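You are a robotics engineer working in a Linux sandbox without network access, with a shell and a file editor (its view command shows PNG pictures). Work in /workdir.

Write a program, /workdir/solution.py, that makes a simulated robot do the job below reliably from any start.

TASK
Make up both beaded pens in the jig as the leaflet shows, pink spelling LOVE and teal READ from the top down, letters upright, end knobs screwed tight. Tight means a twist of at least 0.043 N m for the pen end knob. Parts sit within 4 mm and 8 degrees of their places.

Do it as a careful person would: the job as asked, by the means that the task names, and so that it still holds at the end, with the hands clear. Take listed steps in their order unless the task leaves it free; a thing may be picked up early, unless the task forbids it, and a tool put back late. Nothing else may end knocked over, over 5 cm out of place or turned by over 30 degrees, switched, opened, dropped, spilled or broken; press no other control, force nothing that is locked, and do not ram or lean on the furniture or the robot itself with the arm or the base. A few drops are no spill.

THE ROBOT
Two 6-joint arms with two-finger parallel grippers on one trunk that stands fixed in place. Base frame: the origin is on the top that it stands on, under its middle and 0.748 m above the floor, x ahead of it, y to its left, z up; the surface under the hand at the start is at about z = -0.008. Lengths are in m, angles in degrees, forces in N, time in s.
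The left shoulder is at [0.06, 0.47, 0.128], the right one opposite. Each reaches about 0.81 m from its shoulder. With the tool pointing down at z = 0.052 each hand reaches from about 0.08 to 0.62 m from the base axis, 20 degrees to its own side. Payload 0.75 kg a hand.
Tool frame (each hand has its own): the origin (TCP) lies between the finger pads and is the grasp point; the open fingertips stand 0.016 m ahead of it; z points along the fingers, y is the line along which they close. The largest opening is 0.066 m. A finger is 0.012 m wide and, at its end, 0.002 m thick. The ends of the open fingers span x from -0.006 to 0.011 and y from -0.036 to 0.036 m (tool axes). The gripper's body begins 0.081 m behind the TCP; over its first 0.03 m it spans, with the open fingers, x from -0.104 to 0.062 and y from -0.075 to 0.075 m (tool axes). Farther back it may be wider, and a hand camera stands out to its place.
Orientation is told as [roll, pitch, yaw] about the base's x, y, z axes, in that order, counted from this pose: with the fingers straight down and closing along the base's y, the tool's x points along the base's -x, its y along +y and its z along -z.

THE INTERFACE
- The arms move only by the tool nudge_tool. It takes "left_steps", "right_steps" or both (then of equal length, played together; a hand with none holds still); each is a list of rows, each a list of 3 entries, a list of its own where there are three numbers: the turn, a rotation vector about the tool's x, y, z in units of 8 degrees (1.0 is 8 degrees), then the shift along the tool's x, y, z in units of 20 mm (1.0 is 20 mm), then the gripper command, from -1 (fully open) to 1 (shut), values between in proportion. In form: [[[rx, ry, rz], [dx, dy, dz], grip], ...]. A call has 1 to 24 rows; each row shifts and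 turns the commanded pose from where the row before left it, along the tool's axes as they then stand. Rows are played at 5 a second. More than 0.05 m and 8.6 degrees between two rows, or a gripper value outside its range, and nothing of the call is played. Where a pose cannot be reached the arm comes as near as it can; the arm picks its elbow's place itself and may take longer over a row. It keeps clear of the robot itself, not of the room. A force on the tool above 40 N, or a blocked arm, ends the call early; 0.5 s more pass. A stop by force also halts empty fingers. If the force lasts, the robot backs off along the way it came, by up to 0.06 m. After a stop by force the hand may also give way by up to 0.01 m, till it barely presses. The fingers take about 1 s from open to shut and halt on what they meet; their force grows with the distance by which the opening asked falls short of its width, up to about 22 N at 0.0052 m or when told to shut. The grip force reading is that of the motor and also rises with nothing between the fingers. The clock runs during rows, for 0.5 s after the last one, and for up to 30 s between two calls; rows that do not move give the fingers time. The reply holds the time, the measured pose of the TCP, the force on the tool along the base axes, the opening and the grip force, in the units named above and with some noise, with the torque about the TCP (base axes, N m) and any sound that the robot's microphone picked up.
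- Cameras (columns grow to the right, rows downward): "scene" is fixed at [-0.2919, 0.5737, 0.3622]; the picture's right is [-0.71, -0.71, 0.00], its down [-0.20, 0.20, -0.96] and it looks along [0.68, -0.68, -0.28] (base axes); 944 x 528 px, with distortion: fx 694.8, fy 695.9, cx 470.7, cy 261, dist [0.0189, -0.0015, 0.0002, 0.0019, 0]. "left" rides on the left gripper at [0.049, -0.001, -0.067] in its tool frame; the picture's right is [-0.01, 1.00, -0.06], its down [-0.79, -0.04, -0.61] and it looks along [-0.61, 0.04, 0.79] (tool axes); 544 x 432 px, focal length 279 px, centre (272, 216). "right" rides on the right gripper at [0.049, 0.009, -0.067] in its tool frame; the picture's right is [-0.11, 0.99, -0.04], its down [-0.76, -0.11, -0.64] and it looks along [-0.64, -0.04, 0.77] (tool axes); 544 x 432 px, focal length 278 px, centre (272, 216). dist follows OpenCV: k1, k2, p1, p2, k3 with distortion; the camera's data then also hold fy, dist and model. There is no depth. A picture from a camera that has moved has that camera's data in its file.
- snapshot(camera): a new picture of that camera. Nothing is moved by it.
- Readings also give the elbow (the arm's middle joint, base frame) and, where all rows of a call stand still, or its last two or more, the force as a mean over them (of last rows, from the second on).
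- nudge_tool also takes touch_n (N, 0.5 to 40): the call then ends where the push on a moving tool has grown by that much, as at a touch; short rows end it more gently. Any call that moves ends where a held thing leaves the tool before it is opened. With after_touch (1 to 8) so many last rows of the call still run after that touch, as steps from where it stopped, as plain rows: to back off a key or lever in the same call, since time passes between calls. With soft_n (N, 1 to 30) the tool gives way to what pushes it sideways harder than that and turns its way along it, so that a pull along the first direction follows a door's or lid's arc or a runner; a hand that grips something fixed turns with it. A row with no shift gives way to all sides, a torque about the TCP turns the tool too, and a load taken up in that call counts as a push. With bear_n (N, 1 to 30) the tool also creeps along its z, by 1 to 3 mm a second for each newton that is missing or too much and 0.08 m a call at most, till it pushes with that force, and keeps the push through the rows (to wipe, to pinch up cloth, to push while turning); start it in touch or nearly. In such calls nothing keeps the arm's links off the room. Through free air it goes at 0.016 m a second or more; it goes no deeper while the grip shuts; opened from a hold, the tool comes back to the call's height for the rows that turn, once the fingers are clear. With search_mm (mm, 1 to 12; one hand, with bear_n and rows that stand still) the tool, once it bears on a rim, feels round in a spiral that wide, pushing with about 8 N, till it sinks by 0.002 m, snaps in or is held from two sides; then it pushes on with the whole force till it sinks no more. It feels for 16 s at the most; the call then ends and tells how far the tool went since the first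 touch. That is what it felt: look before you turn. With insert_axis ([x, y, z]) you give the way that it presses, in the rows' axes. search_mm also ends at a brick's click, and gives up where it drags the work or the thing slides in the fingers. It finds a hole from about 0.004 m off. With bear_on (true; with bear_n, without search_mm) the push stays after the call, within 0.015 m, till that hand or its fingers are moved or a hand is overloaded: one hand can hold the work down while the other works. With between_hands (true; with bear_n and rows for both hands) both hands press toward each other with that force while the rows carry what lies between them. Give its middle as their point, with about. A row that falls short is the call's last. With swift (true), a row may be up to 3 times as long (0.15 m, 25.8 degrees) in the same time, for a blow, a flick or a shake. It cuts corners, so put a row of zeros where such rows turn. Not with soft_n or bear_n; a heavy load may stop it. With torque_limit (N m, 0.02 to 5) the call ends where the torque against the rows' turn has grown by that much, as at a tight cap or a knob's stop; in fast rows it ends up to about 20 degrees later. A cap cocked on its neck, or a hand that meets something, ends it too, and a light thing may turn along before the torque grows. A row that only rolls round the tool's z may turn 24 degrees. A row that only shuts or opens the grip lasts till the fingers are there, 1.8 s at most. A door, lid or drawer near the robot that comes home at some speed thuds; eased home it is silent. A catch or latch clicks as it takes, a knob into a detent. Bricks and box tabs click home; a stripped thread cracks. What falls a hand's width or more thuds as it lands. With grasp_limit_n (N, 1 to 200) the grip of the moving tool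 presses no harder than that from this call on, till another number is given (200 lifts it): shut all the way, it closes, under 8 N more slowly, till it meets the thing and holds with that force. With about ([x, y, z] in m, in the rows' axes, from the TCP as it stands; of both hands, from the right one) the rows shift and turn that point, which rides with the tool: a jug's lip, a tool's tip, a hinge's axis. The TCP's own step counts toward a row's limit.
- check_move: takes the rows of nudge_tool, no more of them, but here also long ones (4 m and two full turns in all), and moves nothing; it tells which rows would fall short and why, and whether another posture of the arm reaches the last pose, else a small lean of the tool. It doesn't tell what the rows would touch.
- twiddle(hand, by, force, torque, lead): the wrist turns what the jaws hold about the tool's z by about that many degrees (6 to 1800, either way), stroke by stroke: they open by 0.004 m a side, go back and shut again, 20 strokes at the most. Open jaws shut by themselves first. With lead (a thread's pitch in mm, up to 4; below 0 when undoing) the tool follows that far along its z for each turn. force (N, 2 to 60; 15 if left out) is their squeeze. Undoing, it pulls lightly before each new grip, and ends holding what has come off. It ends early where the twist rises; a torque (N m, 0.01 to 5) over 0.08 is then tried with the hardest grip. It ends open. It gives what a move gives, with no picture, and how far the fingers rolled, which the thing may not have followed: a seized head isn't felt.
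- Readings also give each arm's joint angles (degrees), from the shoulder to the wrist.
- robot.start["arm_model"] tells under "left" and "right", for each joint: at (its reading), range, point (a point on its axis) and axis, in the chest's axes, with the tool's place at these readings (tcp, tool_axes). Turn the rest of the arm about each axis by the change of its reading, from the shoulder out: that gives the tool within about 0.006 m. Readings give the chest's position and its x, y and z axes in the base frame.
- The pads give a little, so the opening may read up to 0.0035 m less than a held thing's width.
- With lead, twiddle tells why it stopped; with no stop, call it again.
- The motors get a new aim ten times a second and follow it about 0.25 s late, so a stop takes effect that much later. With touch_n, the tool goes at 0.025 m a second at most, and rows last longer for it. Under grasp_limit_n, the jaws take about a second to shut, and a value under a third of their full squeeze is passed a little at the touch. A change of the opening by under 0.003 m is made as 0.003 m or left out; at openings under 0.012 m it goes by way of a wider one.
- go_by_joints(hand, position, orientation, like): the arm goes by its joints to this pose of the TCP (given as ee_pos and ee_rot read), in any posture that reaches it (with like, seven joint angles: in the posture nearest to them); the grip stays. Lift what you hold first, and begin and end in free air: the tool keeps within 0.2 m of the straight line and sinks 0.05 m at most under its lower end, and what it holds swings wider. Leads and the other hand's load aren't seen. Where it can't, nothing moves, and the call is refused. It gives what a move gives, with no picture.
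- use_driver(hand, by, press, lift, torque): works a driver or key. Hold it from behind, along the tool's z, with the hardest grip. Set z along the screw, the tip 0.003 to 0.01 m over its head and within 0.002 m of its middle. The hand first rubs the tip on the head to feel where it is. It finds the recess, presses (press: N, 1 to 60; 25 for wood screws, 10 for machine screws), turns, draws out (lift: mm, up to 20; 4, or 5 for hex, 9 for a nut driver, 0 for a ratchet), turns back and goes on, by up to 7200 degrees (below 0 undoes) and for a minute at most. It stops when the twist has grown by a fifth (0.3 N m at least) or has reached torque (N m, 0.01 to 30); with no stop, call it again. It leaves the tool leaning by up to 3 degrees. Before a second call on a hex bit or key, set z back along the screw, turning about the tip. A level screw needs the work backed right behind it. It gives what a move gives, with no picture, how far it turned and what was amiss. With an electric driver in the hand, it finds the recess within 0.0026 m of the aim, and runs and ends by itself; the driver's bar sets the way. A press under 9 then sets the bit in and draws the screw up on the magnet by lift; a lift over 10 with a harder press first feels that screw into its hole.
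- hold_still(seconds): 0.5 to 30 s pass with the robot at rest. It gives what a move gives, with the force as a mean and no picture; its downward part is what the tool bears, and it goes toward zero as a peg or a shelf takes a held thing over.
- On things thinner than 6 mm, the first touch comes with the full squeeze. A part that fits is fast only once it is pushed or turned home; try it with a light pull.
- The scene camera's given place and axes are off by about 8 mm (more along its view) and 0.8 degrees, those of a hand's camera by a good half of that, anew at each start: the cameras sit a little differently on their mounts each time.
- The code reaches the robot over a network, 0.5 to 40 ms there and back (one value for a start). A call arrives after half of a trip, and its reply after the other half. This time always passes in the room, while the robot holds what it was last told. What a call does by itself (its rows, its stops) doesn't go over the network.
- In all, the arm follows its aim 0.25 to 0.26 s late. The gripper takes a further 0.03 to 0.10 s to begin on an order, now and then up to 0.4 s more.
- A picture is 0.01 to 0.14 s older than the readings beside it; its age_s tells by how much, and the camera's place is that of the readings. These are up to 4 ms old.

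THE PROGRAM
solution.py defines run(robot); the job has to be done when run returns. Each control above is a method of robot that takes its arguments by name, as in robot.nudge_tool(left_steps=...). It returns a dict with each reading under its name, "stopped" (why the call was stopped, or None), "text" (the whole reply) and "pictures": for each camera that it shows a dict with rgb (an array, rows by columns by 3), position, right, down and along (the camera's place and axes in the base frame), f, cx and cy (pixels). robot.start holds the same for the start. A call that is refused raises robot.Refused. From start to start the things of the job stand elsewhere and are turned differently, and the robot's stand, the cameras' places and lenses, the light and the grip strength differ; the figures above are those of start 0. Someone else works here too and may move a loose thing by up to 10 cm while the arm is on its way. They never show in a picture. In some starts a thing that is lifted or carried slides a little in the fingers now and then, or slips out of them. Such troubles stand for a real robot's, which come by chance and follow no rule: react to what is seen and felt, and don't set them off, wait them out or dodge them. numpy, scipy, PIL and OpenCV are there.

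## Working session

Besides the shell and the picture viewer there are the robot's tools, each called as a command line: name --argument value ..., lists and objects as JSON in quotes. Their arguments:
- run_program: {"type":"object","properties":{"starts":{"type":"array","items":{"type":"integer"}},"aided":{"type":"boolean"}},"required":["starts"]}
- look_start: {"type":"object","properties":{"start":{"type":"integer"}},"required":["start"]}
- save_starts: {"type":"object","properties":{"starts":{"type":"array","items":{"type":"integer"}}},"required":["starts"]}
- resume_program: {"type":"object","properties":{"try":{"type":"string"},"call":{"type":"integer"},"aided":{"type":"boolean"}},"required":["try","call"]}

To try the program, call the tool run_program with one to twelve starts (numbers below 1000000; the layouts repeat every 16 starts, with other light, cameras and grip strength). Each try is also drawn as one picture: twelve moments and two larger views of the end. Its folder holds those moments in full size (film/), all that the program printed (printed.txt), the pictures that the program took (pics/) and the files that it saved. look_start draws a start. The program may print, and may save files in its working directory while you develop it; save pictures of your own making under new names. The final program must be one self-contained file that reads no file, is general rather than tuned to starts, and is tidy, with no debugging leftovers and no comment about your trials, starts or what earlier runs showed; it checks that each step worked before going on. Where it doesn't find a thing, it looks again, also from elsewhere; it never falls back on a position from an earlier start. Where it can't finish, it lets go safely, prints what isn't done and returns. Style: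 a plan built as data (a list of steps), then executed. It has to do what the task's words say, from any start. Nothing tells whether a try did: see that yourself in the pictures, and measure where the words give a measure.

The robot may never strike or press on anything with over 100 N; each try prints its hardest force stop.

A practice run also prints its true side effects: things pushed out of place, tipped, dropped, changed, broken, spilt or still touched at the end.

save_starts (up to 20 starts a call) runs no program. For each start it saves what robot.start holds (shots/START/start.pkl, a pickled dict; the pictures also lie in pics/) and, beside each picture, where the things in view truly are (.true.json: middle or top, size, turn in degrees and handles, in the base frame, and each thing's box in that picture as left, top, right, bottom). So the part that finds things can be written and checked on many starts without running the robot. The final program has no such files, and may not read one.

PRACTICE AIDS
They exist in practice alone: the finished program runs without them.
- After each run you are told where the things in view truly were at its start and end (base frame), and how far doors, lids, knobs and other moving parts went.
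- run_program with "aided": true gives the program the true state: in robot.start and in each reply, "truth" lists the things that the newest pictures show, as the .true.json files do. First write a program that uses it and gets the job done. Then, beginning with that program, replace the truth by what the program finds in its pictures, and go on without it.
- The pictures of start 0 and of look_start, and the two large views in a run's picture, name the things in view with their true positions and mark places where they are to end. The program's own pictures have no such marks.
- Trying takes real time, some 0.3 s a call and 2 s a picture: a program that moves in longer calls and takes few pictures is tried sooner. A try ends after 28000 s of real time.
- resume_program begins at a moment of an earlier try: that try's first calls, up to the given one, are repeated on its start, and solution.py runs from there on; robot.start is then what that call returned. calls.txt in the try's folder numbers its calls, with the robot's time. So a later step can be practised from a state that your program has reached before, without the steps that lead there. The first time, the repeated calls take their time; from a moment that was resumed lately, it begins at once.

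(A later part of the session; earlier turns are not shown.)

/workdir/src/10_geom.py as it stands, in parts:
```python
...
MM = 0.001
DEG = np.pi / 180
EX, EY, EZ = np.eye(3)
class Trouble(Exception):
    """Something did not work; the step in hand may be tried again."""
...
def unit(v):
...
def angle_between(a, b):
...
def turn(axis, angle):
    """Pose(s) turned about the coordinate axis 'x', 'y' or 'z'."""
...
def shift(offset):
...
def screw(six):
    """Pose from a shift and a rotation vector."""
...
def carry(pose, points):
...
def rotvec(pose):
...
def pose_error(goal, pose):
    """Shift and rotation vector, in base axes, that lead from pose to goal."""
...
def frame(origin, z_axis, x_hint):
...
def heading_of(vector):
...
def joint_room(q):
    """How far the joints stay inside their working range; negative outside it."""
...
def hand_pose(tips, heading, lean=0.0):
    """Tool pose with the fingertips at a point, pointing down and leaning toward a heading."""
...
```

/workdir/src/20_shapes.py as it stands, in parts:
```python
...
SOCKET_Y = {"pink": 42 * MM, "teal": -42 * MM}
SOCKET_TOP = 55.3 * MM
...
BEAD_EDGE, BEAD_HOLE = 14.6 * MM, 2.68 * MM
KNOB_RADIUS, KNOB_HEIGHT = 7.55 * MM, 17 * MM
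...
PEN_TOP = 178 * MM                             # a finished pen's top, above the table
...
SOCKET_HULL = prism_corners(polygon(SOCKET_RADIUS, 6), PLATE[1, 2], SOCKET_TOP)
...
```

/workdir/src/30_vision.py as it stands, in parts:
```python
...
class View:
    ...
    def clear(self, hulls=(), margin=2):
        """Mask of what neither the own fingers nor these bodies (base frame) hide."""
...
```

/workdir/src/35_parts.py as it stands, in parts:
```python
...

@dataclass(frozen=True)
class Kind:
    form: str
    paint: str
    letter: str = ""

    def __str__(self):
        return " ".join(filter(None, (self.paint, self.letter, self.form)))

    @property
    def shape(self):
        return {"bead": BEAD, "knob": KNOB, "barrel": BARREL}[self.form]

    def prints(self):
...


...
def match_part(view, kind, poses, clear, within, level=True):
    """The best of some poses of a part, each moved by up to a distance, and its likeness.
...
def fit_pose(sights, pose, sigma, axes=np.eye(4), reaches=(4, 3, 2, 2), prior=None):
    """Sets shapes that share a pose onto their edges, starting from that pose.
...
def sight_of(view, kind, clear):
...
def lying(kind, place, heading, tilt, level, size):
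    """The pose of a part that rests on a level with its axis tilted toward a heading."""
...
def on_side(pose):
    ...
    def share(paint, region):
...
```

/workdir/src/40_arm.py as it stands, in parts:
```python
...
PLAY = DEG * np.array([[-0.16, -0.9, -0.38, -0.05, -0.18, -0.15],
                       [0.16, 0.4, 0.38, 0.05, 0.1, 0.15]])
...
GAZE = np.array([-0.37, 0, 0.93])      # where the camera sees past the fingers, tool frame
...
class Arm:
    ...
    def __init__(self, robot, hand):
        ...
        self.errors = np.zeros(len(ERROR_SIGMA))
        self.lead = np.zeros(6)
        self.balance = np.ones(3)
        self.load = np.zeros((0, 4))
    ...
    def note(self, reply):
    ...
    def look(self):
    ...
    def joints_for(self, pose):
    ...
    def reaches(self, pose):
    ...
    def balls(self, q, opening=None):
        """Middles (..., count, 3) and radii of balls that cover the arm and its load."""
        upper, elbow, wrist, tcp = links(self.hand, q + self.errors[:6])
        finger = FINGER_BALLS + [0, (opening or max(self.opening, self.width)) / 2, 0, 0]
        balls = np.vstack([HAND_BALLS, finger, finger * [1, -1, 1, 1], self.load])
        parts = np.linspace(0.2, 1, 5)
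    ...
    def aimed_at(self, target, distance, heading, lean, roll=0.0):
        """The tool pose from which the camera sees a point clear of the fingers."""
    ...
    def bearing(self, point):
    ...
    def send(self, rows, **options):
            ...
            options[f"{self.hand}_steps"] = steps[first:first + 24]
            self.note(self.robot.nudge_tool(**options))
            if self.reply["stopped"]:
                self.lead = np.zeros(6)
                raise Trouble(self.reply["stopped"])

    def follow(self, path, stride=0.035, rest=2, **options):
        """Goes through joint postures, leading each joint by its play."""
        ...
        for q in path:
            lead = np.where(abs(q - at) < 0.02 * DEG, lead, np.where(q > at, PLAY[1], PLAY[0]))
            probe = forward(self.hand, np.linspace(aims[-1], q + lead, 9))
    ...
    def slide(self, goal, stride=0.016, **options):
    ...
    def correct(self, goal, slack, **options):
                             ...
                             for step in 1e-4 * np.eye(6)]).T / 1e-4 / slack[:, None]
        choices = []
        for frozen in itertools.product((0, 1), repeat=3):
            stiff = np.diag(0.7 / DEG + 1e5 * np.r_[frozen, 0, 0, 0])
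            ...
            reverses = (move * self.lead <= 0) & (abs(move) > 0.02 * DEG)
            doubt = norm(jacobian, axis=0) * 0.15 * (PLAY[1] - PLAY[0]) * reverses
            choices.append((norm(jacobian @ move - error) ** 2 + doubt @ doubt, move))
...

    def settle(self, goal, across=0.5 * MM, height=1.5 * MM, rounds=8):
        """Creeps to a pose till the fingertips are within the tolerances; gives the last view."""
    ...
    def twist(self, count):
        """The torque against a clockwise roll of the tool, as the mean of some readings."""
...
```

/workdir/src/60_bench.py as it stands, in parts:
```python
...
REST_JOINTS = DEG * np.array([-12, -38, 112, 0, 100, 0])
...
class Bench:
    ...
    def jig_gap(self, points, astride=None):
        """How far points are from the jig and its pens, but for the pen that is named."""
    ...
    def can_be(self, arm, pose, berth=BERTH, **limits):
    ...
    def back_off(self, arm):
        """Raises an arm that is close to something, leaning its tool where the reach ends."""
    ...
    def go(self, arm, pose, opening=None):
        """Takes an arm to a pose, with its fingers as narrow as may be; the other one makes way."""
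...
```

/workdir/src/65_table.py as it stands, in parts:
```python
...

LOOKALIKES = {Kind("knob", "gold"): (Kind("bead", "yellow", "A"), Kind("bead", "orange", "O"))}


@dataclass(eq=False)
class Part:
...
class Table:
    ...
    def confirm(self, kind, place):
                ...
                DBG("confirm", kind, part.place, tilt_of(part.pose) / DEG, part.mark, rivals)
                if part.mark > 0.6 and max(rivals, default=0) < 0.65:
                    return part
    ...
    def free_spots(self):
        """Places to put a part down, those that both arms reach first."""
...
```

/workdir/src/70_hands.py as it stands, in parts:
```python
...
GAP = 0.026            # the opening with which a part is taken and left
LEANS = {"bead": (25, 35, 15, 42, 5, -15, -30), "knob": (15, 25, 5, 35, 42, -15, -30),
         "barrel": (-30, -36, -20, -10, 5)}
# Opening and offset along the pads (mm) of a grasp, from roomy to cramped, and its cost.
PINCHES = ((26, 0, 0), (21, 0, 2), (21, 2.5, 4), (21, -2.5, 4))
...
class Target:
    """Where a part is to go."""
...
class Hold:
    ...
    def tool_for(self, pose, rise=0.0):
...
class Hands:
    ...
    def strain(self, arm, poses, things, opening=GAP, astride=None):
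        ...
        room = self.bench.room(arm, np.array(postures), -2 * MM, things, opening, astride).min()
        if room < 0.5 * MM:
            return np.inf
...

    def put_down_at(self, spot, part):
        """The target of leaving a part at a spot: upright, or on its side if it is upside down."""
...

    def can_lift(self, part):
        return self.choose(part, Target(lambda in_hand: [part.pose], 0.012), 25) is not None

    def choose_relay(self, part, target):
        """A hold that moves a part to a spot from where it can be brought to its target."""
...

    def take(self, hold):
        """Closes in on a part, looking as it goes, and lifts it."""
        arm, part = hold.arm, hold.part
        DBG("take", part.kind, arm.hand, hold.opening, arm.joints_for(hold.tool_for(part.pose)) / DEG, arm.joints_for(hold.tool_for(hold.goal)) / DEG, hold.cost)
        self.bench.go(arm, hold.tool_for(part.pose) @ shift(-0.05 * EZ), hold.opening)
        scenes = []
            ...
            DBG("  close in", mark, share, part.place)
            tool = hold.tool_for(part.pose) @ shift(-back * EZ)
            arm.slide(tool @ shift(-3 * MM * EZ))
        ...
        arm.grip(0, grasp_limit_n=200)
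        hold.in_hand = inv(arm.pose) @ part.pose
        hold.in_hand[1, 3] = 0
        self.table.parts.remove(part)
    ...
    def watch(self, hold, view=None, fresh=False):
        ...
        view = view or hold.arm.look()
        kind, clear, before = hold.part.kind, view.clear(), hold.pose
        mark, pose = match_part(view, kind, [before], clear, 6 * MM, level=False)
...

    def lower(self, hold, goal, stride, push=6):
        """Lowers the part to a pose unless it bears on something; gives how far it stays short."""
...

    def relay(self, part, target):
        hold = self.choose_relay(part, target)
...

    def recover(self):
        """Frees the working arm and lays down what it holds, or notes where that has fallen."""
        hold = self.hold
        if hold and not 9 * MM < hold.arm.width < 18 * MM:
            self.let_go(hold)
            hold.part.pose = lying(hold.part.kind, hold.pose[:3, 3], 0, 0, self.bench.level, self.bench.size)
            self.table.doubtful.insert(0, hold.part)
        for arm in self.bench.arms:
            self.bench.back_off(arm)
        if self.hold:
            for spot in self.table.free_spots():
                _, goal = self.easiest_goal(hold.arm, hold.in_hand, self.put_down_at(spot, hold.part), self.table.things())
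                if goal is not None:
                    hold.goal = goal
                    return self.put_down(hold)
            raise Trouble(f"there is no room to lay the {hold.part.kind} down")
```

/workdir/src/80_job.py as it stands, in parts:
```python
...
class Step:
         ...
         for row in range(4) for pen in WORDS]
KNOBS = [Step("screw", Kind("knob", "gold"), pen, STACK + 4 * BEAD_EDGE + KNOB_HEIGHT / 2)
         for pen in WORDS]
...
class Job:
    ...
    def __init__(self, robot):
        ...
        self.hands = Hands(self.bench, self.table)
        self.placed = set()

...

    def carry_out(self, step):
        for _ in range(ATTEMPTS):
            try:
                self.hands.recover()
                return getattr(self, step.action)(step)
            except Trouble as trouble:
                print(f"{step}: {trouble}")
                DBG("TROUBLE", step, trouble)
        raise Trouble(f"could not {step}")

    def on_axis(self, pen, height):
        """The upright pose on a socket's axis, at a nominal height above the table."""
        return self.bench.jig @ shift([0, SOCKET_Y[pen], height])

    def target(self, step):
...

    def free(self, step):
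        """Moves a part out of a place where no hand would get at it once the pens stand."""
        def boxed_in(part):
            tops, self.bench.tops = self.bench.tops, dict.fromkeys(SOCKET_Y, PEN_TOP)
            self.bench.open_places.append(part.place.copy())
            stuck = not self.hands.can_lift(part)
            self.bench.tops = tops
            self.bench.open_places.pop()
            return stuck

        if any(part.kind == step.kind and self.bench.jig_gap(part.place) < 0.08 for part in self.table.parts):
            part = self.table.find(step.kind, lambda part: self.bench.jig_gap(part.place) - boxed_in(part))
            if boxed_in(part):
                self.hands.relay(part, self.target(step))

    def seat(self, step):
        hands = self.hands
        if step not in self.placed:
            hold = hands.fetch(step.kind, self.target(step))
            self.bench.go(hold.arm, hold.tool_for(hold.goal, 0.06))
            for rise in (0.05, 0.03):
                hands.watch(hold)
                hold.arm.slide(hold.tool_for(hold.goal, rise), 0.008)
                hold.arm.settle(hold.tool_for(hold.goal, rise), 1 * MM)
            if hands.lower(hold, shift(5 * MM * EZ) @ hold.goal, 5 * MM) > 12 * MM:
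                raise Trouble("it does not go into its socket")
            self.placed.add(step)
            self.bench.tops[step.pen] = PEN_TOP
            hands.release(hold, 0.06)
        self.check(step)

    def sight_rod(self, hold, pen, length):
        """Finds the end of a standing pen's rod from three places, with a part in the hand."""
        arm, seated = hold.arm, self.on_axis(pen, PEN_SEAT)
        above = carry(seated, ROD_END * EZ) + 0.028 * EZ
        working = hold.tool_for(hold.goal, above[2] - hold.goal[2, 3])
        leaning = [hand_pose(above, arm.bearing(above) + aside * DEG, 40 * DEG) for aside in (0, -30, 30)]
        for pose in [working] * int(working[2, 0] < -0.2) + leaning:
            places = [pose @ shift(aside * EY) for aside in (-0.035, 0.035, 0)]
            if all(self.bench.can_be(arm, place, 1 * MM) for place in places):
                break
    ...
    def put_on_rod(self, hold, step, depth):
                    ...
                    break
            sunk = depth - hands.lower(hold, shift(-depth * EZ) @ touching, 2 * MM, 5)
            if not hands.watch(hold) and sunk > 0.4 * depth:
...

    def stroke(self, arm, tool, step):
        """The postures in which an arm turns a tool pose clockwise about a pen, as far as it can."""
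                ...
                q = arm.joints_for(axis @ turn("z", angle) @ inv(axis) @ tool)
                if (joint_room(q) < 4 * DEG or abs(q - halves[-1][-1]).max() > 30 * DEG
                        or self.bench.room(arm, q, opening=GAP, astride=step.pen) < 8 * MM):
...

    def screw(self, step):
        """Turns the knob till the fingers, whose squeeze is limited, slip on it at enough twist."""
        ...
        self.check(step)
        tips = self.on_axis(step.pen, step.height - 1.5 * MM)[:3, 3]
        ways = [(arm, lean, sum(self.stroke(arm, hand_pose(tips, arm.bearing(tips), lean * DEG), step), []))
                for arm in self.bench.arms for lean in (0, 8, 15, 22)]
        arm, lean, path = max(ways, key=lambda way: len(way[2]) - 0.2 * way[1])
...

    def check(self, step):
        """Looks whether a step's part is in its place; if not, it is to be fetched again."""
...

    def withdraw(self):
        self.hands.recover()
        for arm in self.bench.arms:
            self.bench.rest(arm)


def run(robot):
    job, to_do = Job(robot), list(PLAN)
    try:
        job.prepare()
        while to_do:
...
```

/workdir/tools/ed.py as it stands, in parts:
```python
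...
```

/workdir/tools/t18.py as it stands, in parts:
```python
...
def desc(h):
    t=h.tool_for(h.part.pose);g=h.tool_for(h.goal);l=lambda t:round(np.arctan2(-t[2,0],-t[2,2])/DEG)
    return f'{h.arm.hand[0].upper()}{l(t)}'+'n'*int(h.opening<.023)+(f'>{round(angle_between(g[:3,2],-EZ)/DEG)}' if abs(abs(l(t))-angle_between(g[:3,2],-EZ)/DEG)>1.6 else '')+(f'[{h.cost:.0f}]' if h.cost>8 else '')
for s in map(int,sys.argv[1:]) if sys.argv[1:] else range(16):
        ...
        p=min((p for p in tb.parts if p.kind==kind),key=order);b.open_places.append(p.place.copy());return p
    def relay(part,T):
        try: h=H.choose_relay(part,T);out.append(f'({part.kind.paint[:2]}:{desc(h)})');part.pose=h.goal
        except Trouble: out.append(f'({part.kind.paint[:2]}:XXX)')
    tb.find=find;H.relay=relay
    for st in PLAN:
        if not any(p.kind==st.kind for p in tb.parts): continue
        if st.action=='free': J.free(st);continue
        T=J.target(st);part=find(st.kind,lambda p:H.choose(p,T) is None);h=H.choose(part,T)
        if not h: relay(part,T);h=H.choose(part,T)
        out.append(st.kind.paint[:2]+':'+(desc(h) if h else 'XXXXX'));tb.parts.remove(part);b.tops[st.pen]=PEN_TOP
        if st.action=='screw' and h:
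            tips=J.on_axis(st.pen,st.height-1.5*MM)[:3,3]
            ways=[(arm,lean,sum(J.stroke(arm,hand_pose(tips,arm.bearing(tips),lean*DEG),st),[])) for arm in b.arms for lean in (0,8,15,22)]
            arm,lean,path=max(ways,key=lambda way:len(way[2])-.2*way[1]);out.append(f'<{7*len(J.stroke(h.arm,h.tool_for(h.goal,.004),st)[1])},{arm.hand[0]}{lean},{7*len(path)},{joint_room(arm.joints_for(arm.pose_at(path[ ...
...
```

```bash
cd /workdir && cp -r src old/src_028 && cat > /tmp/e1.py <<'EOF'
exec(open('/workdir/tools/ed.py').read())
# ---- arm
sub('40','''        self.lead = np.zeros(6)
        self.balance''','''        self.play, self.lead = PLAY.copy(), np.zeros(6)
        self.balance''')
sub('40','''        """Middles (..., count, 3) and radii of balls that cover the arm and its load."""
''','''        """Middles (..., count, 3) and radii of balls that cover the arm.

        The hand is taken as it is now, with its load, or else empty at the given opening.
        """
''')
sub('40','''finger * [1, -1, 1, 1], self.load])''','''finger * [1, -1, 1, 1], *([] if opening else [self.load])])''')
sub('40','''            self.note(self.robot.nudge_tool(**options))
''','''            try:
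                self.note(self.robot.nudge_tool(**options))
            except self.robot.Refused as refusal:
                raise Trouble(refusal) from refusal
''')
sub('40','''            lead = np.where(abs(q - at) < 0.02 * DEG, lead, np.where(q > at, PLAY[1], PLAY[0]))''',
'''            lead = np.where(abs(q - at) < 0.02 * DEG, lead, np.where(q < at, *self.play))''')
sub('40','''        choices = []
        for frozen''','''        choices, band = [], np.ptp(self.play, axis=0)
        for frozen''')
span('40','''            doubt = norm(jacobian''','''    def settle''','''            doubt = norm(jacobian, axis=0) * 0.15 * band * reverses
            choices.append((norm(jacobian @ move - error) ** 2 + doubt @ doubt, move, reverses))
        _, move, reverses = min(choices, key=lambda choice: choice[0])
        aim = self.q + move
        self.follow([aim], 0.008, **options)
        band += 0.15 * reverses * np.sign(move) * (aim - self.q)
        self.play = PLAY * np.clip(band / np.ptp(PLAY, axis=0), 0.3, 1.8)

''')
# ---- table
sub('65','''Kind("bead", "orange", "O"))}
''','''Kind("bead", "orange", "O"))}
SURE = {"bead": 0.68, "knob": 0.74, "barrel": 0.55}     # the mark that close views must give
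''')
sub('65','if part.mark > 0.6 and max','if part.mark > SURE[kind.form] and max')
# ---- hands
span('70','# Opening and offset','@dataclass\nclass Target','''# Opening (mm), offset along the pads (mm) and skew (degrees) of a grasp, and what it costs.
PINCHES = ((26, 0, 0, 0), (21, 0, 0, 2), (21, 2.5, 0, 4), (21, -2.5, 0, 4),
           (23, 0, 15, 6), (23, 0, -15, 6))


def grasps(part):
    """Ways to pinch a resting part: tool pose, the part's pose once pinched, opening and cost."""
    form, size = part.kind.form, norm(part.pose[:3, 2])
    along = heading_of(part.pose[:, 2 if on_side(part.pose) else 0])
    step = 360 if form == "barrel" else 180 if on_side(part.pose) else 90 if form == "bead" else 30
    point = part.place + MM * EZ * {"bead": 0, "knob": -2, "barrel": -1}[form]
    if form == "barrel":
        point += 7 * MM * part.pose[:3, 2]
    for opening, offset, skew, cost in PINCHES:
        pinched = shift(part.place) @ turn("z", skew * DEG) @ shift(-part.place) @ part.pose
        for rank, lean in enumerate(LEANS[form]):
            for heading in along + DEG * (skew + np.arange(0, 360, step)):
                tips = point + offset * MM * turn("z", heading)[:3, 0]
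                yield hand_pose(tips, heading, lean * DEG), pinched, opening * MM * size, cost + 0.4 * rank


''')
span('70','@dataclass\nclass Hold','    @property\n    def pose','''@dataclass
class Hold:
    """A part in a hand (or to be taken by it), with the pose at which it is to be left."""
    arm: Arm
    part: Part
    opening: float
    grasp: np.ndarray       # the tool's pose in the resting part's frame
    in_hand: np.ndarray     # the part's pose in the tool's frame
    target: Target
    goal: np.ndarray
    lodges: float = -np.inf     # below this height the part is on a rod or in a socket

''')
span('70','''        if room < 0.5 * MM:''','''    def put_down_at''','''        if room < -1 * MM:
            return np.inf
        stretch = max(60 * DEG - min(q[2] for q in postures), 0)
        return (8 * MM / (room + 1.5 * MM) + 20 * DEG / min(map(joint_room, postures))
                + 6 * stretch + abs(postures[0][3]) + 0.3 * abs(postures[0][5]))

    def strain_at(self, arm, tool, target, things=None):
        """The strain of coming down to a tool pose at a target and drawing back from it."""
        poses = [shift(target.rise * EZ) @ tool, tool, tool @ shift(-target.rise * EZ)]
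        return self.strain(arm, poses, things, GAP, target.pen)

    def easiest_goal(self, arm, in_hand, target, things):
        """The strain and pose of the best way for a part so held to come down on a target."""
        return min(((self.strain_at(arm, goal @ inv(in_hand), target, things), goal)
                    for goal in target.goals(in_hand)),
                   key=lambda choice: choice[0], default=(np.inf, None))

    def choose(self, part, target, limit=np.inf):
        """The easiest hold that brings a part to a target, or None."""
        things, best = self.table.things(but=part), None
        for (tool, pinched, opening, cost), arm in itertools.product(grasps(part), self.bench.arms):
            if cost < limit:
                way_in = [tool @ shift(-back * EZ) for back in (0, 0.012, 0.025, 0.05)]
                cost += self.strain(arm, way_in + [shift(0.012 * EZ) @ tool], things, opening)
            if cost < limit:
                in_hand = inv(tool) @ pinched
                strain, goal = self.easiest_goal(arm, in_hand, target, things)
                if cost + strain < limit:
                    limit = cost + strain
                    best = Hold(arm, part, opening, inv(part.pose) @ tool, in_hand, target, goal)
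                    DBG; best.cost = limit
        return best

''')
span('70','''    def can_lift''','''    def choose_relay''','''    def can_lift(self, part, limit):
        return self.choose(part, Target(lambda in_hand: [part.pose], 0.012), limit) is not None

''')
sub('70','''arm.joints_for(hold.tool_for(part.pose)) / DEG, arm''','''arm.joints_for(part.pose @ hold.grasp) / DEG, arm''')
sub('70','''self.bench.go(arm, hold.tool_for(part.pose) @ shift(-0.05 * EZ), hold.opening)''','''self.bench.go(arm, part.pose @ hold.grasp @ shift(-0.05 * EZ), hold.opening)''')
sub('70','''tool = hold.tool_for(part.pose) @ shift(-back * EZ)''','''tool = part.pose @ hold.grasp @ shift(-back * EZ)''')
sub('70','''        hold.in_hand = inv(arm.pose) @ part.pose
''','''        hold.in_hand = inv(arm.pose) @ tool @ hold.in_hand
''')
span('70','''        kind, clear, before = hold''','''    def lower''','''        kind, clear, before, tool = hold.part.kind, view.clear(), hold.pose, hold.arm.pose
        pivot = frame(before[:3, 3], tool[:3, 2], tool[:3, 0])
        sway, least = (2, 1 * DEG) if kind.form == "barrel" else (0.1, 4 * DEG)

        def fitted(swing):
            swung = pivot @ turn("y", swing * DEG) @ inv(pivot) @ before
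            _, found = match_part(view, kind, [swung], clear, 8 * MM, level=False)
            return fit_pose([sight_of(view, kind, clear)], found, [1, 0.5, 1, sway, 5, sway], tool,
                            (6, 4, 3, 2, 2), before)

        pose, fit = fitted(0)
        if fit.share() < 0.65:
            pose, fit = max(map(fitted, (0, -8, 8, -18, 18, -30, 30)), key=lambda result: result[1].share())
        moved, ray = pose_error(pose, before), unit(before[:3, 3] - view.pose[:3, 3])
        slid = norm(np.cross(moved[:3], ray)) > 0.4 * MM or norm(moved[3:]) > least
        DBG("  watch", "SLID" * int(slid), hold.arm.width / MM, fit.share(), hold.in_hand[:3, 3] / MM, tool[:3, :3].T @ moved[:3] / MM, tool[:3, :3].T @ moved[3:] / DEG) if slid or fresh or fit.share() < 0.6 else 0
        if slid or fresh:
            hold.in_hand = inv(tool) @ pose
        if fit.share() < 0.35 or not hold.arm.reaches(hold.tool_for(hold.goal, hold.target.rise)):
            raise Trouble(f"the {kind} sits badly in the fingers")
        return slid

''')
span('70','''    def recover''',None,'''    def recover(self):
        """Frees the working arm and lays down what it holds, or notes where that has fallen."""
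        hold, bench = self.hold, self.bench
        if hold and not (9 * MM < hold.arm.width < 18 * MM and hold.pose[2, 3] > hold.lodges):
            self.let_go(hold)
            hold.part.pose = lying(hold.part.kind, hold.pose[:3, 3], 0, 0, bench.level, bench.size)
            self.table.doubtful.insert(0, hold.part)
        for arm in bench.arms:
            bench.back_off(arm)
        if self.hold:
            for spot in self.table.free_spots():
                target = self.put_down_at(spot, hold.part)
                strain, goal = self.easiest_goal(hold.arm, hold.in_hand, target, self.table.things())
                if strain < np.inf:
                    hold.target, hold.goal, hold.lodges = target, goal, -np.inf
                    return self.put_down(hold)
            raise Trouble(f"there is no room to lay the {hold.part.kind} down")


''')
# ---- job
span('80','KNOBS = [Step','TIGHT =','''KNOBS = [Step("start", Kind("knob", "gold"), pen, STACK + 4 * BEAD_EDGE + KNOB_HEIGHT / 2)
         for pen in WORDS]
PLAN = ([replace(step, action="free") for step in BEADS + KNOBS] + BARRELS + BEADS
        + [replace(step, action=action) for step in KNOBS for action in ("start", "tighten")])

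''')
sub('80','self.placed = set()','self.begun = set()')
span('80','''    def carry_out''','''    def on_axis''','''    def carry_out(self, step):
        action = {"free": self.free, "tighten": self.tighten}.get(step.action, self.fit)
        for _ in range(ATTEMPTS):
            try:
                self.hands.recover()
                return action(step)
            except Trouble as trouble:
                print(f"{step}: {trouble}")
                DBG("TROUBLE", step, trouble)
                if step.action == "free":
                    return
        raise Trouble(f"could not {step}")

''')
span('80','''    def free(self''','''    def sight_rod''','''    def free(self, step):
        """Moves a part out of a place where no hand would get at it well once the pens stand."""
        def boxed_in(part, limit):
            tops, self.bench.tops = self.bench.tops, dict.fromkeys(SOCKET_Y, PEN_TOP)
            self.bench.open_places.append(part.place.copy())
            stuck = self.bench.jig_gap(part.place) < 0.08 and not self.hands.can_lift(part, limit)
            self.bench.tops = tops
            self.bench.open_places.pop()
            return stuck

        if any(part.kind == step.kind and boxed_in(part, 7) for part in self.table.parts):
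            part = self.table.find(step.kind, lambda part: (not boxed_in(part, 13), not boxed_in(part, 7)))
            if boxed_in(part, 13):
                self.hands.relay(part, self.target(step))

    def fit(self, step):
        """Fetches a step's part and brings it to its place, unless it already got there."""
        if step not in self.begun or not self.in_place(step):
            hold = self.hands.fetch(step.kind, self.target(step))
            self.begun.add(step)
            getattr(self, step.action)(hold, step)
            if not self.in_place(step):
                raise Trouble("it is not seen in its place")
        self.table.kinds.remove(step.kind)

    def seat(self, hold, step):
        hands, bench = self.hands, self.bench
        bench.tops[step.pen] = SOCKET_TOP
        bench.go(hold.arm, hold.tool_for(hold.goal, 0.06))
        for rise in (0.05, 0.03):
            hands.watch(hold)
            hold.arm.slide(hold.tool_for(hold.goal, rise), 0.008)
            bench.tops[step.pen] = PEN_TOP
            hands.watch(hold, hold.arm.settle(hold.tool_for(hold.goal, rise), 1 * MM))
        hold.lodges = hold.goal[2, 3] + 17 * MM
        hands.lower(hold, shift(5 * MM * EZ) @ hold.goal, 5 * MM)
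        if hold.pose[2, 3] > hold.lodges:
            raise Trouble("it does not go into its socket")
        hands.release(hold, 0.06)

''')
span('80','''            sunk = depth - hands''','''    def stroke''','''            hold.lodges = touching[2, 3] - 0.4 * depth
            hands.lower(hold, shift(-depth * EZ) @ touching, 2 * MM, 5)
            hands.watch(hold)
            if hold.pose[2, 3] < hold.lodges:
                return
            DBG("  MISSED", (touching - hold.pose)[2, 3] / MM)
            arm.slide(shift(0.02 * EZ) @ arm.pose, 0.008)
        raise Trouble("it does not go onto the rod")

    def thread(self, hold, step):
        self.put_on_rod(hold, step, 7 * MM)
        self.hands.lower(hold, shift(1 * MM * EZ) @ hold.goal, 6 * MM)
        self.hands.release(hold, hold.target.rise)

    def start(self, hold, step):
        self.put_on_rod(hold, step, 6 * MM)
        hold.arm.follow(self.stroke(hold.arm, hold.arm.pose, step)[1][:24], 0.008)
        self.hands.release(hold, 0.03)

    def in_place(self, step):
        """Whether a step's part is seen on its pen or in its socket, from any of some places."""
        bench, pose = self.bench, self.on_axis(step.pen, step.height)
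        place, rays = pose[:3, 3], []
        sockets = [carry(self.on_axis(pen, 0), SOCKET_HULL) for pen in SOCKET_Y]
        arms = sorted(bench.arms, key=lambda arm: -abs(arm.q - REST_JOINTS).max())
        for arm, distance, lean, aside in itertools.product(
                arms, (0.16, 0.2, 0.25), (35, 45, 25), (0, -30, 30, -60, 60)):
            outlook = arm.aimed_at(place, distance, arm.bearing(place) + aside * DEG, lean * DEG)
            ray = outlook[:3, :3] @ GAZE
            if (len(rays) < 5 and all(angle_between(ray, other) > 20 * DEG for other in rays)
                    and bench.can_be(arm, outlook, 8 * MM, opening=0.05)
                    and bench.jig_gap(place - np.outer(np.arange(0.03, distance, 0.005), ray), step.pen).min() > 6 * MM):
                bench.go(arm, outlook, 0.05)
                view = arm.look()
                rays.append(ray)
                mark, seen = match_part(view, step.kind, pose @ turn("z", DEG * np.arange(0, 90, 15)),
                                        view.clear(sockets), 6 * MM, level=False)
                DBG("  check", mark, (seen - pose)[:3, 3] / MM)
                if mark > 0.55:
                    return True
        return False

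''')
sub('80','''                if (joint_room(q) < 4 * DEG or abs(q''','''                if (joint_room(q) < 4 * DEG or q[2] < 45 * DEG or abs(q''')
span('80','''    def screw(self''','''        tips = self.on_axis''','''    def tighten(self, step):
        """Turns the knob till the fingers, whose squeeze is limited, slip on it at enough twist."""
''')
sub('80','for lean in (0, 8, 15, 22)]','for lean in (0, 8, 15, 22, 29, 36)]')
span('80','''    def check(self''','''def run''','''    def withdraw(self):
        """Lays down what is still held and takes both hands clear, as far as that can be done."""
        for move, *arms in [(self.hands.recover,)] + [(self.bench.rest, arm) for arm in self.bench.arms]:
            try:
                move(*arms)
            except Trouble as trouble:
                print(f"While withdrawing: {trouble}.")


''')
EOF
python /tmp/e1.py && python - <<'EOF'
s=open('/workdir/tools/t18.py').read()
s=s.replace("t=h.tool_for(h.part.pose)","t=h.part.pose@h.grasp").replace("st.action=='screw'","st.action=='start'").replace("(0,8,15,22)","(0,8,15,22,29,36)").replace("if not any(p.kind==st.kind for p in tb.parts): continue","if st.action=='tighten' or not any(p.kind==st.kind for p in tb.parts): continue").replace("'n'*int(h.opening<.023)","'n'*int(h.opening<.024)+'s'*int(norm(rotvec(h.grasp@h.in_hand))>.1)")
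open('/workdir/tools/t18.py','w').write(s)
EOF
(python tools/t18.py 0 1 2 3 4 5 6 7 > /tmp/a.txt 2>&1 &) ; python tools/t18.py 8 9 10 11 12 13 14 15; sleep 5; cat /tmp/a.txt
```

```text
8 (go:L15) pi:L-30>60 te:L-30>60 wh:L15 gr:R25 pu:R-30[15] ye:L15 or:R-30[16] wh:R-15[8] re:R35[9] bl:R25 go:L15 <147,l0,329,25> go:L15 <56,l29,161,43> 6s
9 pi:L-30>60 te:L-30>60 wh:R35 gr:R25 pu:L25 ye:R25 or:R25 wh:R25 re:L25 bl:R25 go:L25 <63,r22,147,45> go:L35 <35,r0,329,24> 4s
10 pi:R-30>60 te:R-30>60 wh:R25 gr:R25 pu:R25 ye:R25 or:R25 wh:R25 re:R25 bl:R35 go:R35 <112,r0,329,32> go:R15 <154,r0,329,36> 6s
11 (or:L5n[12]) pi:L-30>60 te:L-20>70 wh:L5 gr:R25 pu:R42[12] ye:L15 or:L15 wh:L25 re:R25 bl:R25 go:L15 <105,l0,329,23> go:L25 <56,r0,329,14> 12s
12 (re:R5[10]) pi:L-30>60 te:L-30>60 wh:L25 gr:R25 pu:L15[8] ye:R25 or:R-30[10] wh:L25 re:L25 bl:R25 go:L15 <119,l0,329,24> go:L25 <63,l29,147,42> 6s
13 (gr:R15) pi:L-30>60 te:L-30>60 wh:R35 gr:R15 pu:R25[9] ye:R25 or:R25 wh:R15 re:R25 bl:R25 go:L15 <63,l22,161,49> go:L35 <42,r0,329,21> 5s
14 (bl:R15) (go:R25) pi:L-30>60 te:L-30>60 wh:L35 gr:R15 pu:R25 ye:R25 or:L35 wh:R15 re:R15 bl:R15 go:R15 <126,r0,329,24> go:L42[9] <0,r0,329,32> 10s
15 pi:L-30>60 te:L-20>70 wh:L25 gr:R25 pu:L35 or:R25[8] wh:R25 re:R35 bl:R25 go:L15 <77,l15,175,41> go:L35 <49,r8,175,29> 4s
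0 (pu:L15) (ye:R-15) pi:L-30>60 te:L-30>60 wh:R35ns[18] gr:R25 pu:L25 ye:R25 or:R25 wh:R25 re:R25 bl:R15 go:L15 <56,l22,147,45> go:L35 <42,r0,329,26> 7s
1 pi:R-30>60 te:R-30>60 wh:R25 gr:R25 pu:R15 ye:R25 or:R25 wh:R15 re:R-15 bl:R25 go:R15 <161,r0,329,35> go:R15 <175,r0,329,35> 5s
2 pi:L-30>60 te:L-30>60 wh:R25 gr:R15 pu:L35 ye:R15 or:R25 wh:R25 re:R25 bl:R25 go:L25 <42,r15,175,41> go:L42 <28,r0,329,27> 4s
3 (re:R25) pi:L-30>60 te:L-30>60 wh:R35 gr:R25 pu:L15 ye:R25 or:R25 wh:R25 re:L15 bl:L25 go:L15 <112,l0,329,21> go:L25 <56,r8,175,30> 6s
4 (wh:R15) pi:L-30>60 te:L-30>60 wh:R25 gr:R15 pu:R25 ye:R15 or:R5 wh:R25 re:R15 bl:R35 go:R5 <161,r0,329,26> go:L42[15] <0,r0,329,33> 10s
5 (or:R15) pi:L-20>70 te:L-10>80 wh:R25 gr:R25 pu:R25 ye:R25 or:R25 wh:R25 re:R25 bl:R25 go:R15 <112,r0,329,19> go:R15 <175,r0,329,29> 6s
6 pi:L-30>60 te:L-30>60 wh:L25 gr:R25 pu:L15 ye:R25 or:L25 wh:R25 re:R35 bl:R25 go:L15 <98,l0,329,17> go:L25 <49,r22,175,51> 6s
7 pi:L-20>70 te:L-30>60 wh:L15 gr:L25ns[15] pu:R-30 ye:R25 or:L25 wh:R25 re:R35 bl:R25 go:L15 <119,l0,329,23> go:L25 <63,r15,161,39> 4s
```

```bash
cd /workdir && cat > /tmp/e2.py <<'EOF'
exec(open('/workdir/tools/ed.py').read())
sub('70','''    goal: np.ndarray
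    lodges''','''    goal: np.ndarray
    strain: float
    lodges''')
sub('70','''in_hand, target, goal)
                    DBG; best.cost = limit
''','''in_hand, target, goal, limit)
''')
sub('70','hold.cost)','hold.strain)')
sub('70','''LEANS = {''','''EASY = 12              # the strain up to which a hold is used without looking for another way
LEANS = {''')
span('70','''    def choose_relay''','''    def take''','''    def choose_relay(self, part, target, limit=np.inf):
        """A hold that moves a part to a spot from where it can be brought to its target, or None."""
        fallback = None
        for spot in itertools.islice(self.table.free_spots(), 25 * self.can_lift(part, 2 * limit)):
            hold = self.choose(part, self.put_down_at(spot, part), limit)
            if hold:
                heading = heading_of(hold.tool_for(hold.goal)[:, 1])
                upright = lying(part.kind, spot, heading, 0, spot[2], self.bench.size)
                if self.choose(Part(part.kind, hold.goal if on_side(hold.goal) else upright, 1), target, EASY):
                    return hold
            fallback = fallback or hold
        return fallback

''')
span('70','''    def relay(self''','''    def recover''','''    def relay(self, part, target, limit=np.inf):
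        """Moves a part to a handier spot; tells whether that could be done within a strain."""
        hold = self.choose_relay(part, target, limit)
        if hold:
            self.take(hold)
            self.put_down(hold)
        return hold is not None

    def fetch(self, kind, target):
        """Takes a part so that it can go to a target, first moving it if that is easier."""
        for _ in range(5):
            part = self.table.find(kind, lambda part: self.choose(part, target, EASY) is None)
            hold = self.choose(part, target)
            strain = hold.strain if hold else np.inf
            if strain < EASY or not self.relay(part, target, strain - 5):
                break
        else:
            hold = None
        if not hold:
            raise Trouble(f"no hand gets at the {kind} the right way")
        self.take(hold)
        return hold

''')
sub('80','''            bench.tops[step.pen] = PEN_TOP
            hands.watch''','''            hands.watch''')
sub('80','''        place, rays = pose[:3, 3], []
''','''        place, rays = pose[:3, 3], []
        bench.tops[step.pen] = PEN_TOP
''')
sub('80','boxed_in(part, 13), not','boxed_in(part, EASY), not')
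sub('80','if boxed_in(part, 13):','if boxed_in(part, EASY):')
s=open('/workdir/tools/t18.py').read()
s=s.replace('h.cost','h.strain')
s=s[:s.index('    def relay')]+'''    def relay(part,T,limit=np.inf):
        h=H.choose_relay(part,T,limit)
        if h: out.append(f'({part.kind.paint[:2]}:{desc(h)})');part.pose=h.goal
        else: out.append(f'({part.kind.paint[:2]}:none)')
        return h is not None
    H.take=lambda h:0
'''+s[s.index('    tb.find=find'):]
s=s.replace('''part=find(st.kind,lambda p:H.choose(p,T) is None);h=H.choose(part,T)
        if not h: relay(part,T);h=H.choose(part,T)''','h=H.fetch(st.kind,T);part=h.part')
open('/workdir/tools/t18.py','w').write(s)
EOF
python /tmp/e2.py && python tools/t18.py 0 4 7 8 11 && python tools/build.py
```

```text
0 (pu:L15) (ye:R-15) pi:L-30>60 te:L-30>60 wh:R35 gr:R25 pu:L25 ye:R25 or:R25 wh:R5 re:R25 bl:R15 go:L15 <56,l22,147,45> go:L35 <42,r0,329,26> 8s
4 (wh:R15) pi:L-30>60 te:L-30>60 wh:R25 gr:R15 pu:R25 ye:R15 or:R5 wh:R25 re:R15 bl:R35 go:R5 <161,r0,329,26> (go:L25) go:R15 <168,r0,329,33> 11s
7 pi:L-20>70 te:L-30>60 wh:L15 (gr:none) gr:L25ns[15] pu:R-30 ye:R25 or:L25 wh:R25 re:R35 bl:R25 go:L15 <119,l0,329,23> go:L25 <63,r15,161,39> 4s
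8 (go:L15) pi:L-30>60 te:L-30>60 wh:L15 gr:R25 (pu:R15) pu:L25 ye:L15 (or:R15) or:L25 wh:R-15[8] re:R35[9] bl:R25 go:L15 <147,l0,329,25> go:L15 <56,l29,161,43> 9s
11 (or:L5n[12]) pi:L-30>60 te:L-20>70 wh:L5 gr:R25 (pu:R5) pu:L15 ye:L15 or:L15 wh:L25 re:R25 bl:R25 go:L15 <105,l0,329,23> go:L25 <56,r0,329,14> 13s
```

run_program --starts '[0,1,2,3,4,5,7,8,11,12,14,15]' --aided true

```text
start 0: the simulator could not run this start; take another

start 1: the program ran to its end; ended at 3292 s after 1832 calls; force stops 0; side effects: none; picture: runs/029_start1/film.png
truly, at the start (base frame, m): pink pen barrel middle [0.288, -0.1, 0.015], turned -68.0 degrees; white letter bead middle [0.243, -0.509, 0.005], turned 44.0 degrees; purple letter bead middle [0.298, -0.205, 0.005], turned 1.0 degrees; orange letter bead middle [0.276, -0.361, 0.005], turned -5.0 degrees; red letter bead middle [0.281, -0.405, 0.005], turned -97.0 degrees; teal pen barrel middle [0.336, -0.082, 0.015], turned -68.0 degrees; green letter bead middle [0.372, -0.232, 0.005], turned 122.0 degrees; yellow letter bead middle [0.234, -0.446, 0.005], turned 175.0 degrees; white letter bead middle [0.459, -0.326, 0.005], turned -61.0 degrees; blue letter bead middle [0.208, -0.325, 0.005], turned -102.0 degrees; pen end knob middle [0.44, -0.464, 0.006], turned -42.0 degrees; pen end knob middle [0.428, -0.193, 0.006], turned 107.0 degrees; leaflet middle [0.563, 0.397, 0.126], turned -86.0 degrees; side stick middle [0.31, 0.586, 0.007], turned 4.0 degrees; type chase middle [0.251, 0.41, 0.006], turned -142.0 degrees; spacing bar middle [0.264, 0.584, 0.005], turned -85.0 degrees
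truly, at the end (base frame, m): pink pen barrel middle [0.341, -0.305, 0.092], turned -29.0 degrees; white letter bead middle [0.341, -0.305, 0.11], turned -176.0 degrees; purple letter bead middle [0.34, -0.305, 0.126], turned 3.0 degrees; orange letter bead middle [0.341, -0.305, 0.141], turned 4.0 degrees; red letter bead middle [0.34, -0.305, 0.157], turned -175.0 degrees; teal pen barrel middle [0.346, -0.392, 0.092], turned 90.0 degrees; green letter bead middle [0.346, -0.392, 0.11], turned 178.0 degrees; yellow letter bead middle [0.347, -0.392, 0.126], turned -95.0 degrees; white letter bead middle [0.346, -0.392, 0.141], turned -94.0 degrees; blue letter bead middle [0.346, -0.391, 0.157], turned 80.0 degrees; pen end knob middle [0.347, -0.392, 0.174], turned 173.0 degrees; pen end knob middle [0.34, -0.305, 0.174], turned -37.0 degrees; spacing bar middle [0.218, 0.581, 0.005], turned -88.0 degrees; spacing bar middle [0.264, 0.584, 0.005], turned -85.0 degrees; spacing bar middle [0.172, 0.578, 0.005], turned -84.0 degrees; type chase middle [0.251, 0.41, 0.006], turned -142.0 degrees
seat the teal barrel (teal pen): it does not go into its socket
seat the teal barrel (teal pen): the teal barrel was not found
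seat the teal barrel (teal pen): it does not go into its socket
seat the teal barrel (teal pen): the teal barrel was not found
seat the teal barrel (teal pen): the teal barrel was not found

start 2: the program ran to its end; ended at 727 s after 370 calls; force stops 0; side effects: none; picture: runs/029_start2/film.png
truly, at the start (base frame, m): pink pen barrel middle [0.239, 0.155, 0.016], turned -71.0 degrees; white letter bead middle [0.233, -0.02, 0.005], turned -25.0 degrees; purple letter bead middle [0.355, 0.077, 0.005], turned -45.0 degrees; orange letter bead middle [0.309, -0.203, 0.005], turned -48.0 degrees; red letter bead middle [0.225, 0.035, 0.005], turned 146.0 degrees; teal pen barrel middle [0.288, 0.167, 0.016], turned -71.0 degrees; green letter bead middle [0.178, -0.296, 0.005], turned -179.0 degrees; yellow letter bead middle [0.47, -0.057, 0.005], turned 92.0 degrees; white letter bead middle [0.221, -0.255, 0.005], turned 143.0 degrees; blue letter bead middle [0.448, -0.306, 0.005], turned 155.0 degrees; pen end knob middle [0.453, 0.069, 0.006], turned -109.0 degrees; pen end knob middle [0.461, 0.177, 0.006], turned -59.0 degrees; heart type block middle [0.391, 0.464, 0.008], turned -47.0 degrees; letter i type block middle [0.337, 0.519, 0.009], turned -85.0 degrees; letter s type block middle [0.324, 0.444, 0.009], turned -77.0 degrees; letter e type block middle [0.468, 0.424, 0.008], turned -50.0 degrees
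truly, at the end (base frame, m): purple letter bead middle [0.355, 0.077, 0.005], turned -45.0 degrees; orange letter bead middle [0.309, -0.203, 0.005], turned -48.0 degrees; red letter bead middle [0.225, 0.035, 0.005], turned 146.0 degrees; teal pen barrel middle [0.356, -0.126, 0.092], turned -33.0 degrees; green letter bead middle [0.356, -0.126, 0.11], turned 87.0 degrees; yellow letter bead middle [0.47, -0.057, 0.005], turned 92.0 degrees; white letter bead middle [0.221, -0.255, 0.005], turned 143.0 degrees; blue letter bead middle [0.448, -0.306, 0.005], turned 155.0 degrees; pen end knob middle [0.453, 0.069, 0.006], turned -109.0 degrees; pen end knob middle [0.461, 0.177, 0.006], turned -59.0 degrees; letter x type block middle [0.279, 0.524, 0.008], turned -110.0 degrees; letter l type block middle [0.273, 0.455, 0.008], turned -37.0 degrees; letter i type block middle [0.337, 0.519, 0.009], turned -85.0 degrees; letter s type block middle [0.324, 0.444, 0.009], turned -77.0 degrees; letter i type block middle [0.253, 0.381, 0.009], turned -78.0 degrees; heart type block middle [0.391, 0.464, 0.008], turned -47.0 degrees
thread the purple V bead (pink pen): the purple V bead is no longer where it was
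thread the purple V bead (pink pen): the purple V bead is no longer where it was
thread the purple V bead (pink pen): the purple V bead is no longer where it was
thread the purple V bead (pink pen): the purple V bead is no longer where it was
thread the purple V bead (pink pen): the purple V bead is no longer where it was
thread the purple V bead (pink pen): the purple V bead is no longer where it was
Giving up: could not thread the purple V bead (pink pen).
Not done: thread the purple V bead (pink pen)
Not done: thread the yellow A bead (teal pen)
Not done: thread the orange O bead (pink pen)
Not done: thread the white E bead (teal pen)
Not done: thread the red L bead (pink pen)
Not done: thread the blue R bead (teal pen)
Not done: start the gold knob (pink pen)
Not done: tighten the gold knob (pink pen)
Not done: start the gold knob (teal pen)
Not done: tighten the gold knob (teal pen)

start 3: the simulator could not run this start; take another

start 4: the simulator could not run this start; take another

start 5: the simulator could not run this start; take another

start 7: the simulator could not run this start; take another

start 8: the simulator could not run this start; take another

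start 11: the program did not end by itself; ended at 169 s after 89 calls; force stops 0; side effects: none; picture: runs/029_start11/film.png
truly, at the start (base frame, m): pink pen barrel middle [0.357, 0.234, 0.011], turned -168.0 degrees; white letter bead middle [0.413, 0.028, 0.0], turned -67.0 degrees; purple letter bead middle [0.399, -0.075, 0.0], turned 27.0 degrees; orange letter bead middle [0.386, -0.004, 0.0], turned -20.0 degrees; red letter bead middle [0.337, -0.252, 0.0], turned 61.0 degrees; teal pen barrel middle [0.406, 0.251, 0.011], turned 152.0 degrees; green letter bead middle [0.25, 0.084, 0.0], turned -129.0 degrees; yellow letter bead middle [0.394, 0.099, 0.0], turned 117.0 degrees; white letter bead middle [0.311, 0.098, 0.0], turned 59.0 degrees; blue letter bead middle [0.351, -0.319, 0.0], turned 56.0 degrees; pen end knob middle [0.442, 0.01, 0.001], turned -62.0 degrees; pen end knob middle [0.088, 0.174, 0.001], turned 137.0 degrees; pen rest middle [0.379, 0.258, 0.001], turned -69.0 degrees; leaflet middle [0.59, 0.016, 0.128], turned -90.0 degrees; flower type block middle [0.278, 0.433, 0.005], turned -119.0 degrees; letter b type block middle [0.34, 0.477, 0.006], turned -76.0 degrees
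truly, at the end (base frame, m): pink pen barrel middle [0.357, 0.234, 0.011], turned -168.0 degrees; white letter bead middle [0.413, 0.028, 0.0], turned -67.0 degrees; purple letter bead middle [0.399, -0.075, 0.0], turned 27.0 degrees; orange letter bead middle [0.386, -0.004, 0.0], turned -20.0 degrees; red letter bead middle [0.337, -0.252, 0.0], turned 61.0 degrees; teal pen barrel middle [0.406, 0.251, 0.011], turned 152.0 degrees; green letter bead middle [0.25, 0.084, 0.0], turned -129.0 degrees; yellow letter bead middle [0.394, 0.099, 0.0], turned 117.0 degrees; white letter bead middle [0.311, 0.098, 0.0], turned 59.0 degrees; blue letter bead middle [0.351, -0.319, 0.0], turned 56.0 degrees; pen end knob middle [0.442, 0.01, 0.001], turned -62.0 degrees; pen end knob middle [0.088, 0.174, 0.001], turned 137.0 degrees; leaflet middle [0.59, 0.016, 0.128], turned -90.0 degrees; pen rest middle [0.379, 0.258, 0.001], turned -69.0 degrees; letter i type block middle [0.203, 0.475, 0.006], turned -132.0 degrees; letter l type block middle [0.193, 0.54, 0.004], turned -134.0 degrees

start 12: the program did not end by itself; ended at 181 s after 91 calls; force stops 0; side effects: none; picture: runs/029_start12/film.png
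truly, at the start (base frame, m): pink pen barrel middle [0.227, 0.277, 0.017], turned 49.0 degrees; white letter bead middle [0.203, 0.047, 0.007], turned 150.0 degrees; purple letter bead middle [0.118, -0.073, 0.007], turned -110.0 degrees; orange letter bead middle [0.429, -0.182, 0.007], turned 172.0 degrees; red letter bead middle [0.412, -0.03, 0.007], turned -86.0 degrees; teal pen barrel middle [0.273, 0.282, 0.017], turned 112.0 degrees; green letter bead middle [0.482, -0.053, 0.007], turned 102.0 degrees; yellow letter bead middle [0.227, -0.159, 0.007], turned -133.0 degrees; white letter bead middle [0.343, 0.158, 0.007], turned 97.0 degrees; blue letter bead middle [0.252, 0.101, 0.007], turned -148.0 degrees; pen end knob middle [0.2, 0.142, 0.007], turned 168.0 degrees; pen end knob middle [0.358, 0.263, 0.007], turned 29.0 degrees; pen rest middle [0.251, 0.297, 0.007], turned -84.0 degrees; flower type block middle [0.304, 0.439, 0.011], turned -52.0 degrees; leaflet middle [0.615, 0.035, 0.126], turned -83.0 degrees; letter b type block middle [0.326, 0.511, 0.011], turned -46.0 degrees
truly, at the end (base frame, m): pink pen barrel middle [0.227, 0.277, 0.017], turned 49.0 degrees; white letter bead middle [0.203, 0.047, 0.007], turned 150.0 degrees; purple letter bead middle [0.118, -0.073, 0.007], turned -110.0 degrees; orange letter bead middle [0.429, -0.182, 0.007], turned 172.0 degrees; red letter bead middle [0.412, -0.03, 0.007], turned -86.0 degrees; teal pen barrel middle [0.273, 0.282, 0.017], turned 112.0 degrees; green letter bead middle [0.482, -0.053, 0.007], turned 102.0 degrees; yellow letter bead middle [0.227, -0.159, 0.007], turned -133.0 degrees; white letter bead middle [0.343, 0.158, 0.007], turned 97.0 degrees; blue letter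 bead middle [0.252, 0.101, 0.007], turned -148.0 degrees; pen end knob middle [0.2, 0.142, 0.007], turned 168.0 degrees; pen end knob middle [0.358, 0.263, 0.007], turned 29.0 degrees; leaflet middle [0.615, 0.035, 0.126], turned -83.0 degrees; letter i type block middle [0.191, 0.478, 0.01], turned -75.0 degrees; letter s type block middle [0.253, 0.564, 0.012], turned -29.0 degrees; letter l type block middle [0.198, 0.563, 0.011], turned -125.0 degrees

start 14: the simulator could not run this start; take another

start 15: the simulator could not run this start; take another
```

```bash
cd /workdir; ls runs | grep 029; for d in runs/029_*; do echo $d $(ls $d | tr '\n' ' '); tail -2 $d/printed.txt 2>/dev/null | cut -c1-200; tail -1 $d/calls.txt 2>/dev/null| cut -c1-100; done; free -m; cat /sys/fs/cgroup/memory.events 2>/dev/null; cat /sys/fs/cgroup/memory.max 2>/dev/null; dmesg 2>/dev/null | tail -5
```

```text
029_start0
029_start1
029_start11
029_start12
029_start14
029_start15
029_start2
029_start3
029_start4
029_start5
029_start7
029_start8
runs/029_start0 pics printed.txt solution.py
runs/029_start1 calls.txt dbg.txt film film.png log.pkl pics printed.txt s0.pkl s1.pkl s10.pkl s11.pkl s12.pkl s13.pkl s14.pkl s15.pkl s16.pkl s17.pkl s18.pkl s19.pkl s2.pkl s20.pkl s21.pkl s22.pkl s23.pkl s3.pkl s4.pkl s5.pkl s6.pkl s7.pkl s8.pkl s9.pkl solution.py
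seat the teal barrel (teal pen): the teal barrel was not found
seat the teal barrel (teal pen): the teal barrel was not found
1832 3292.3 s nudge_tool
runs/029_start11 calls.txt film film.png pics printed.txt solution.py
89 168.8 s snapshot
runs/029_start12 calls.txt film film.png pics printed.txt solution.py
91 181.4 s snapshot
runs/029_start14 pics printed.txt solution.py
runs/029_start15 pics printed.txt solution.py
runs/029_start2 calls.txt dbg.txt film film.png log.pkl pics printed.txt s0.pkl s1.pkl s10.pkl s11.pkl s12.pkl s13.pkl s14.pkl s2.pkl s3.pkl s4.pkl s5.pkl s6.pkl s7.pkl s8.pkl s9.pkl solution.py
Not done: start the gold knob (teal pen)
Not done: tighten the gold knob (teal pen)
370 726.6 s nudge_tool
runs/029_start3 pics printed.txt solution.py
runs/029_start4 pics printed.txt solution.py
runs/029_start5 dbg.txt pics printed.txt solution.py
runs/029_start7 pics printed.txt solution.py
runs/029_start8 dbg.txt pics printed.txt solution.py
               total        used        free      shared  buff/cache   available
Mem:            3984         311        3733          13         127        3673
Swap:              0           0           0
```

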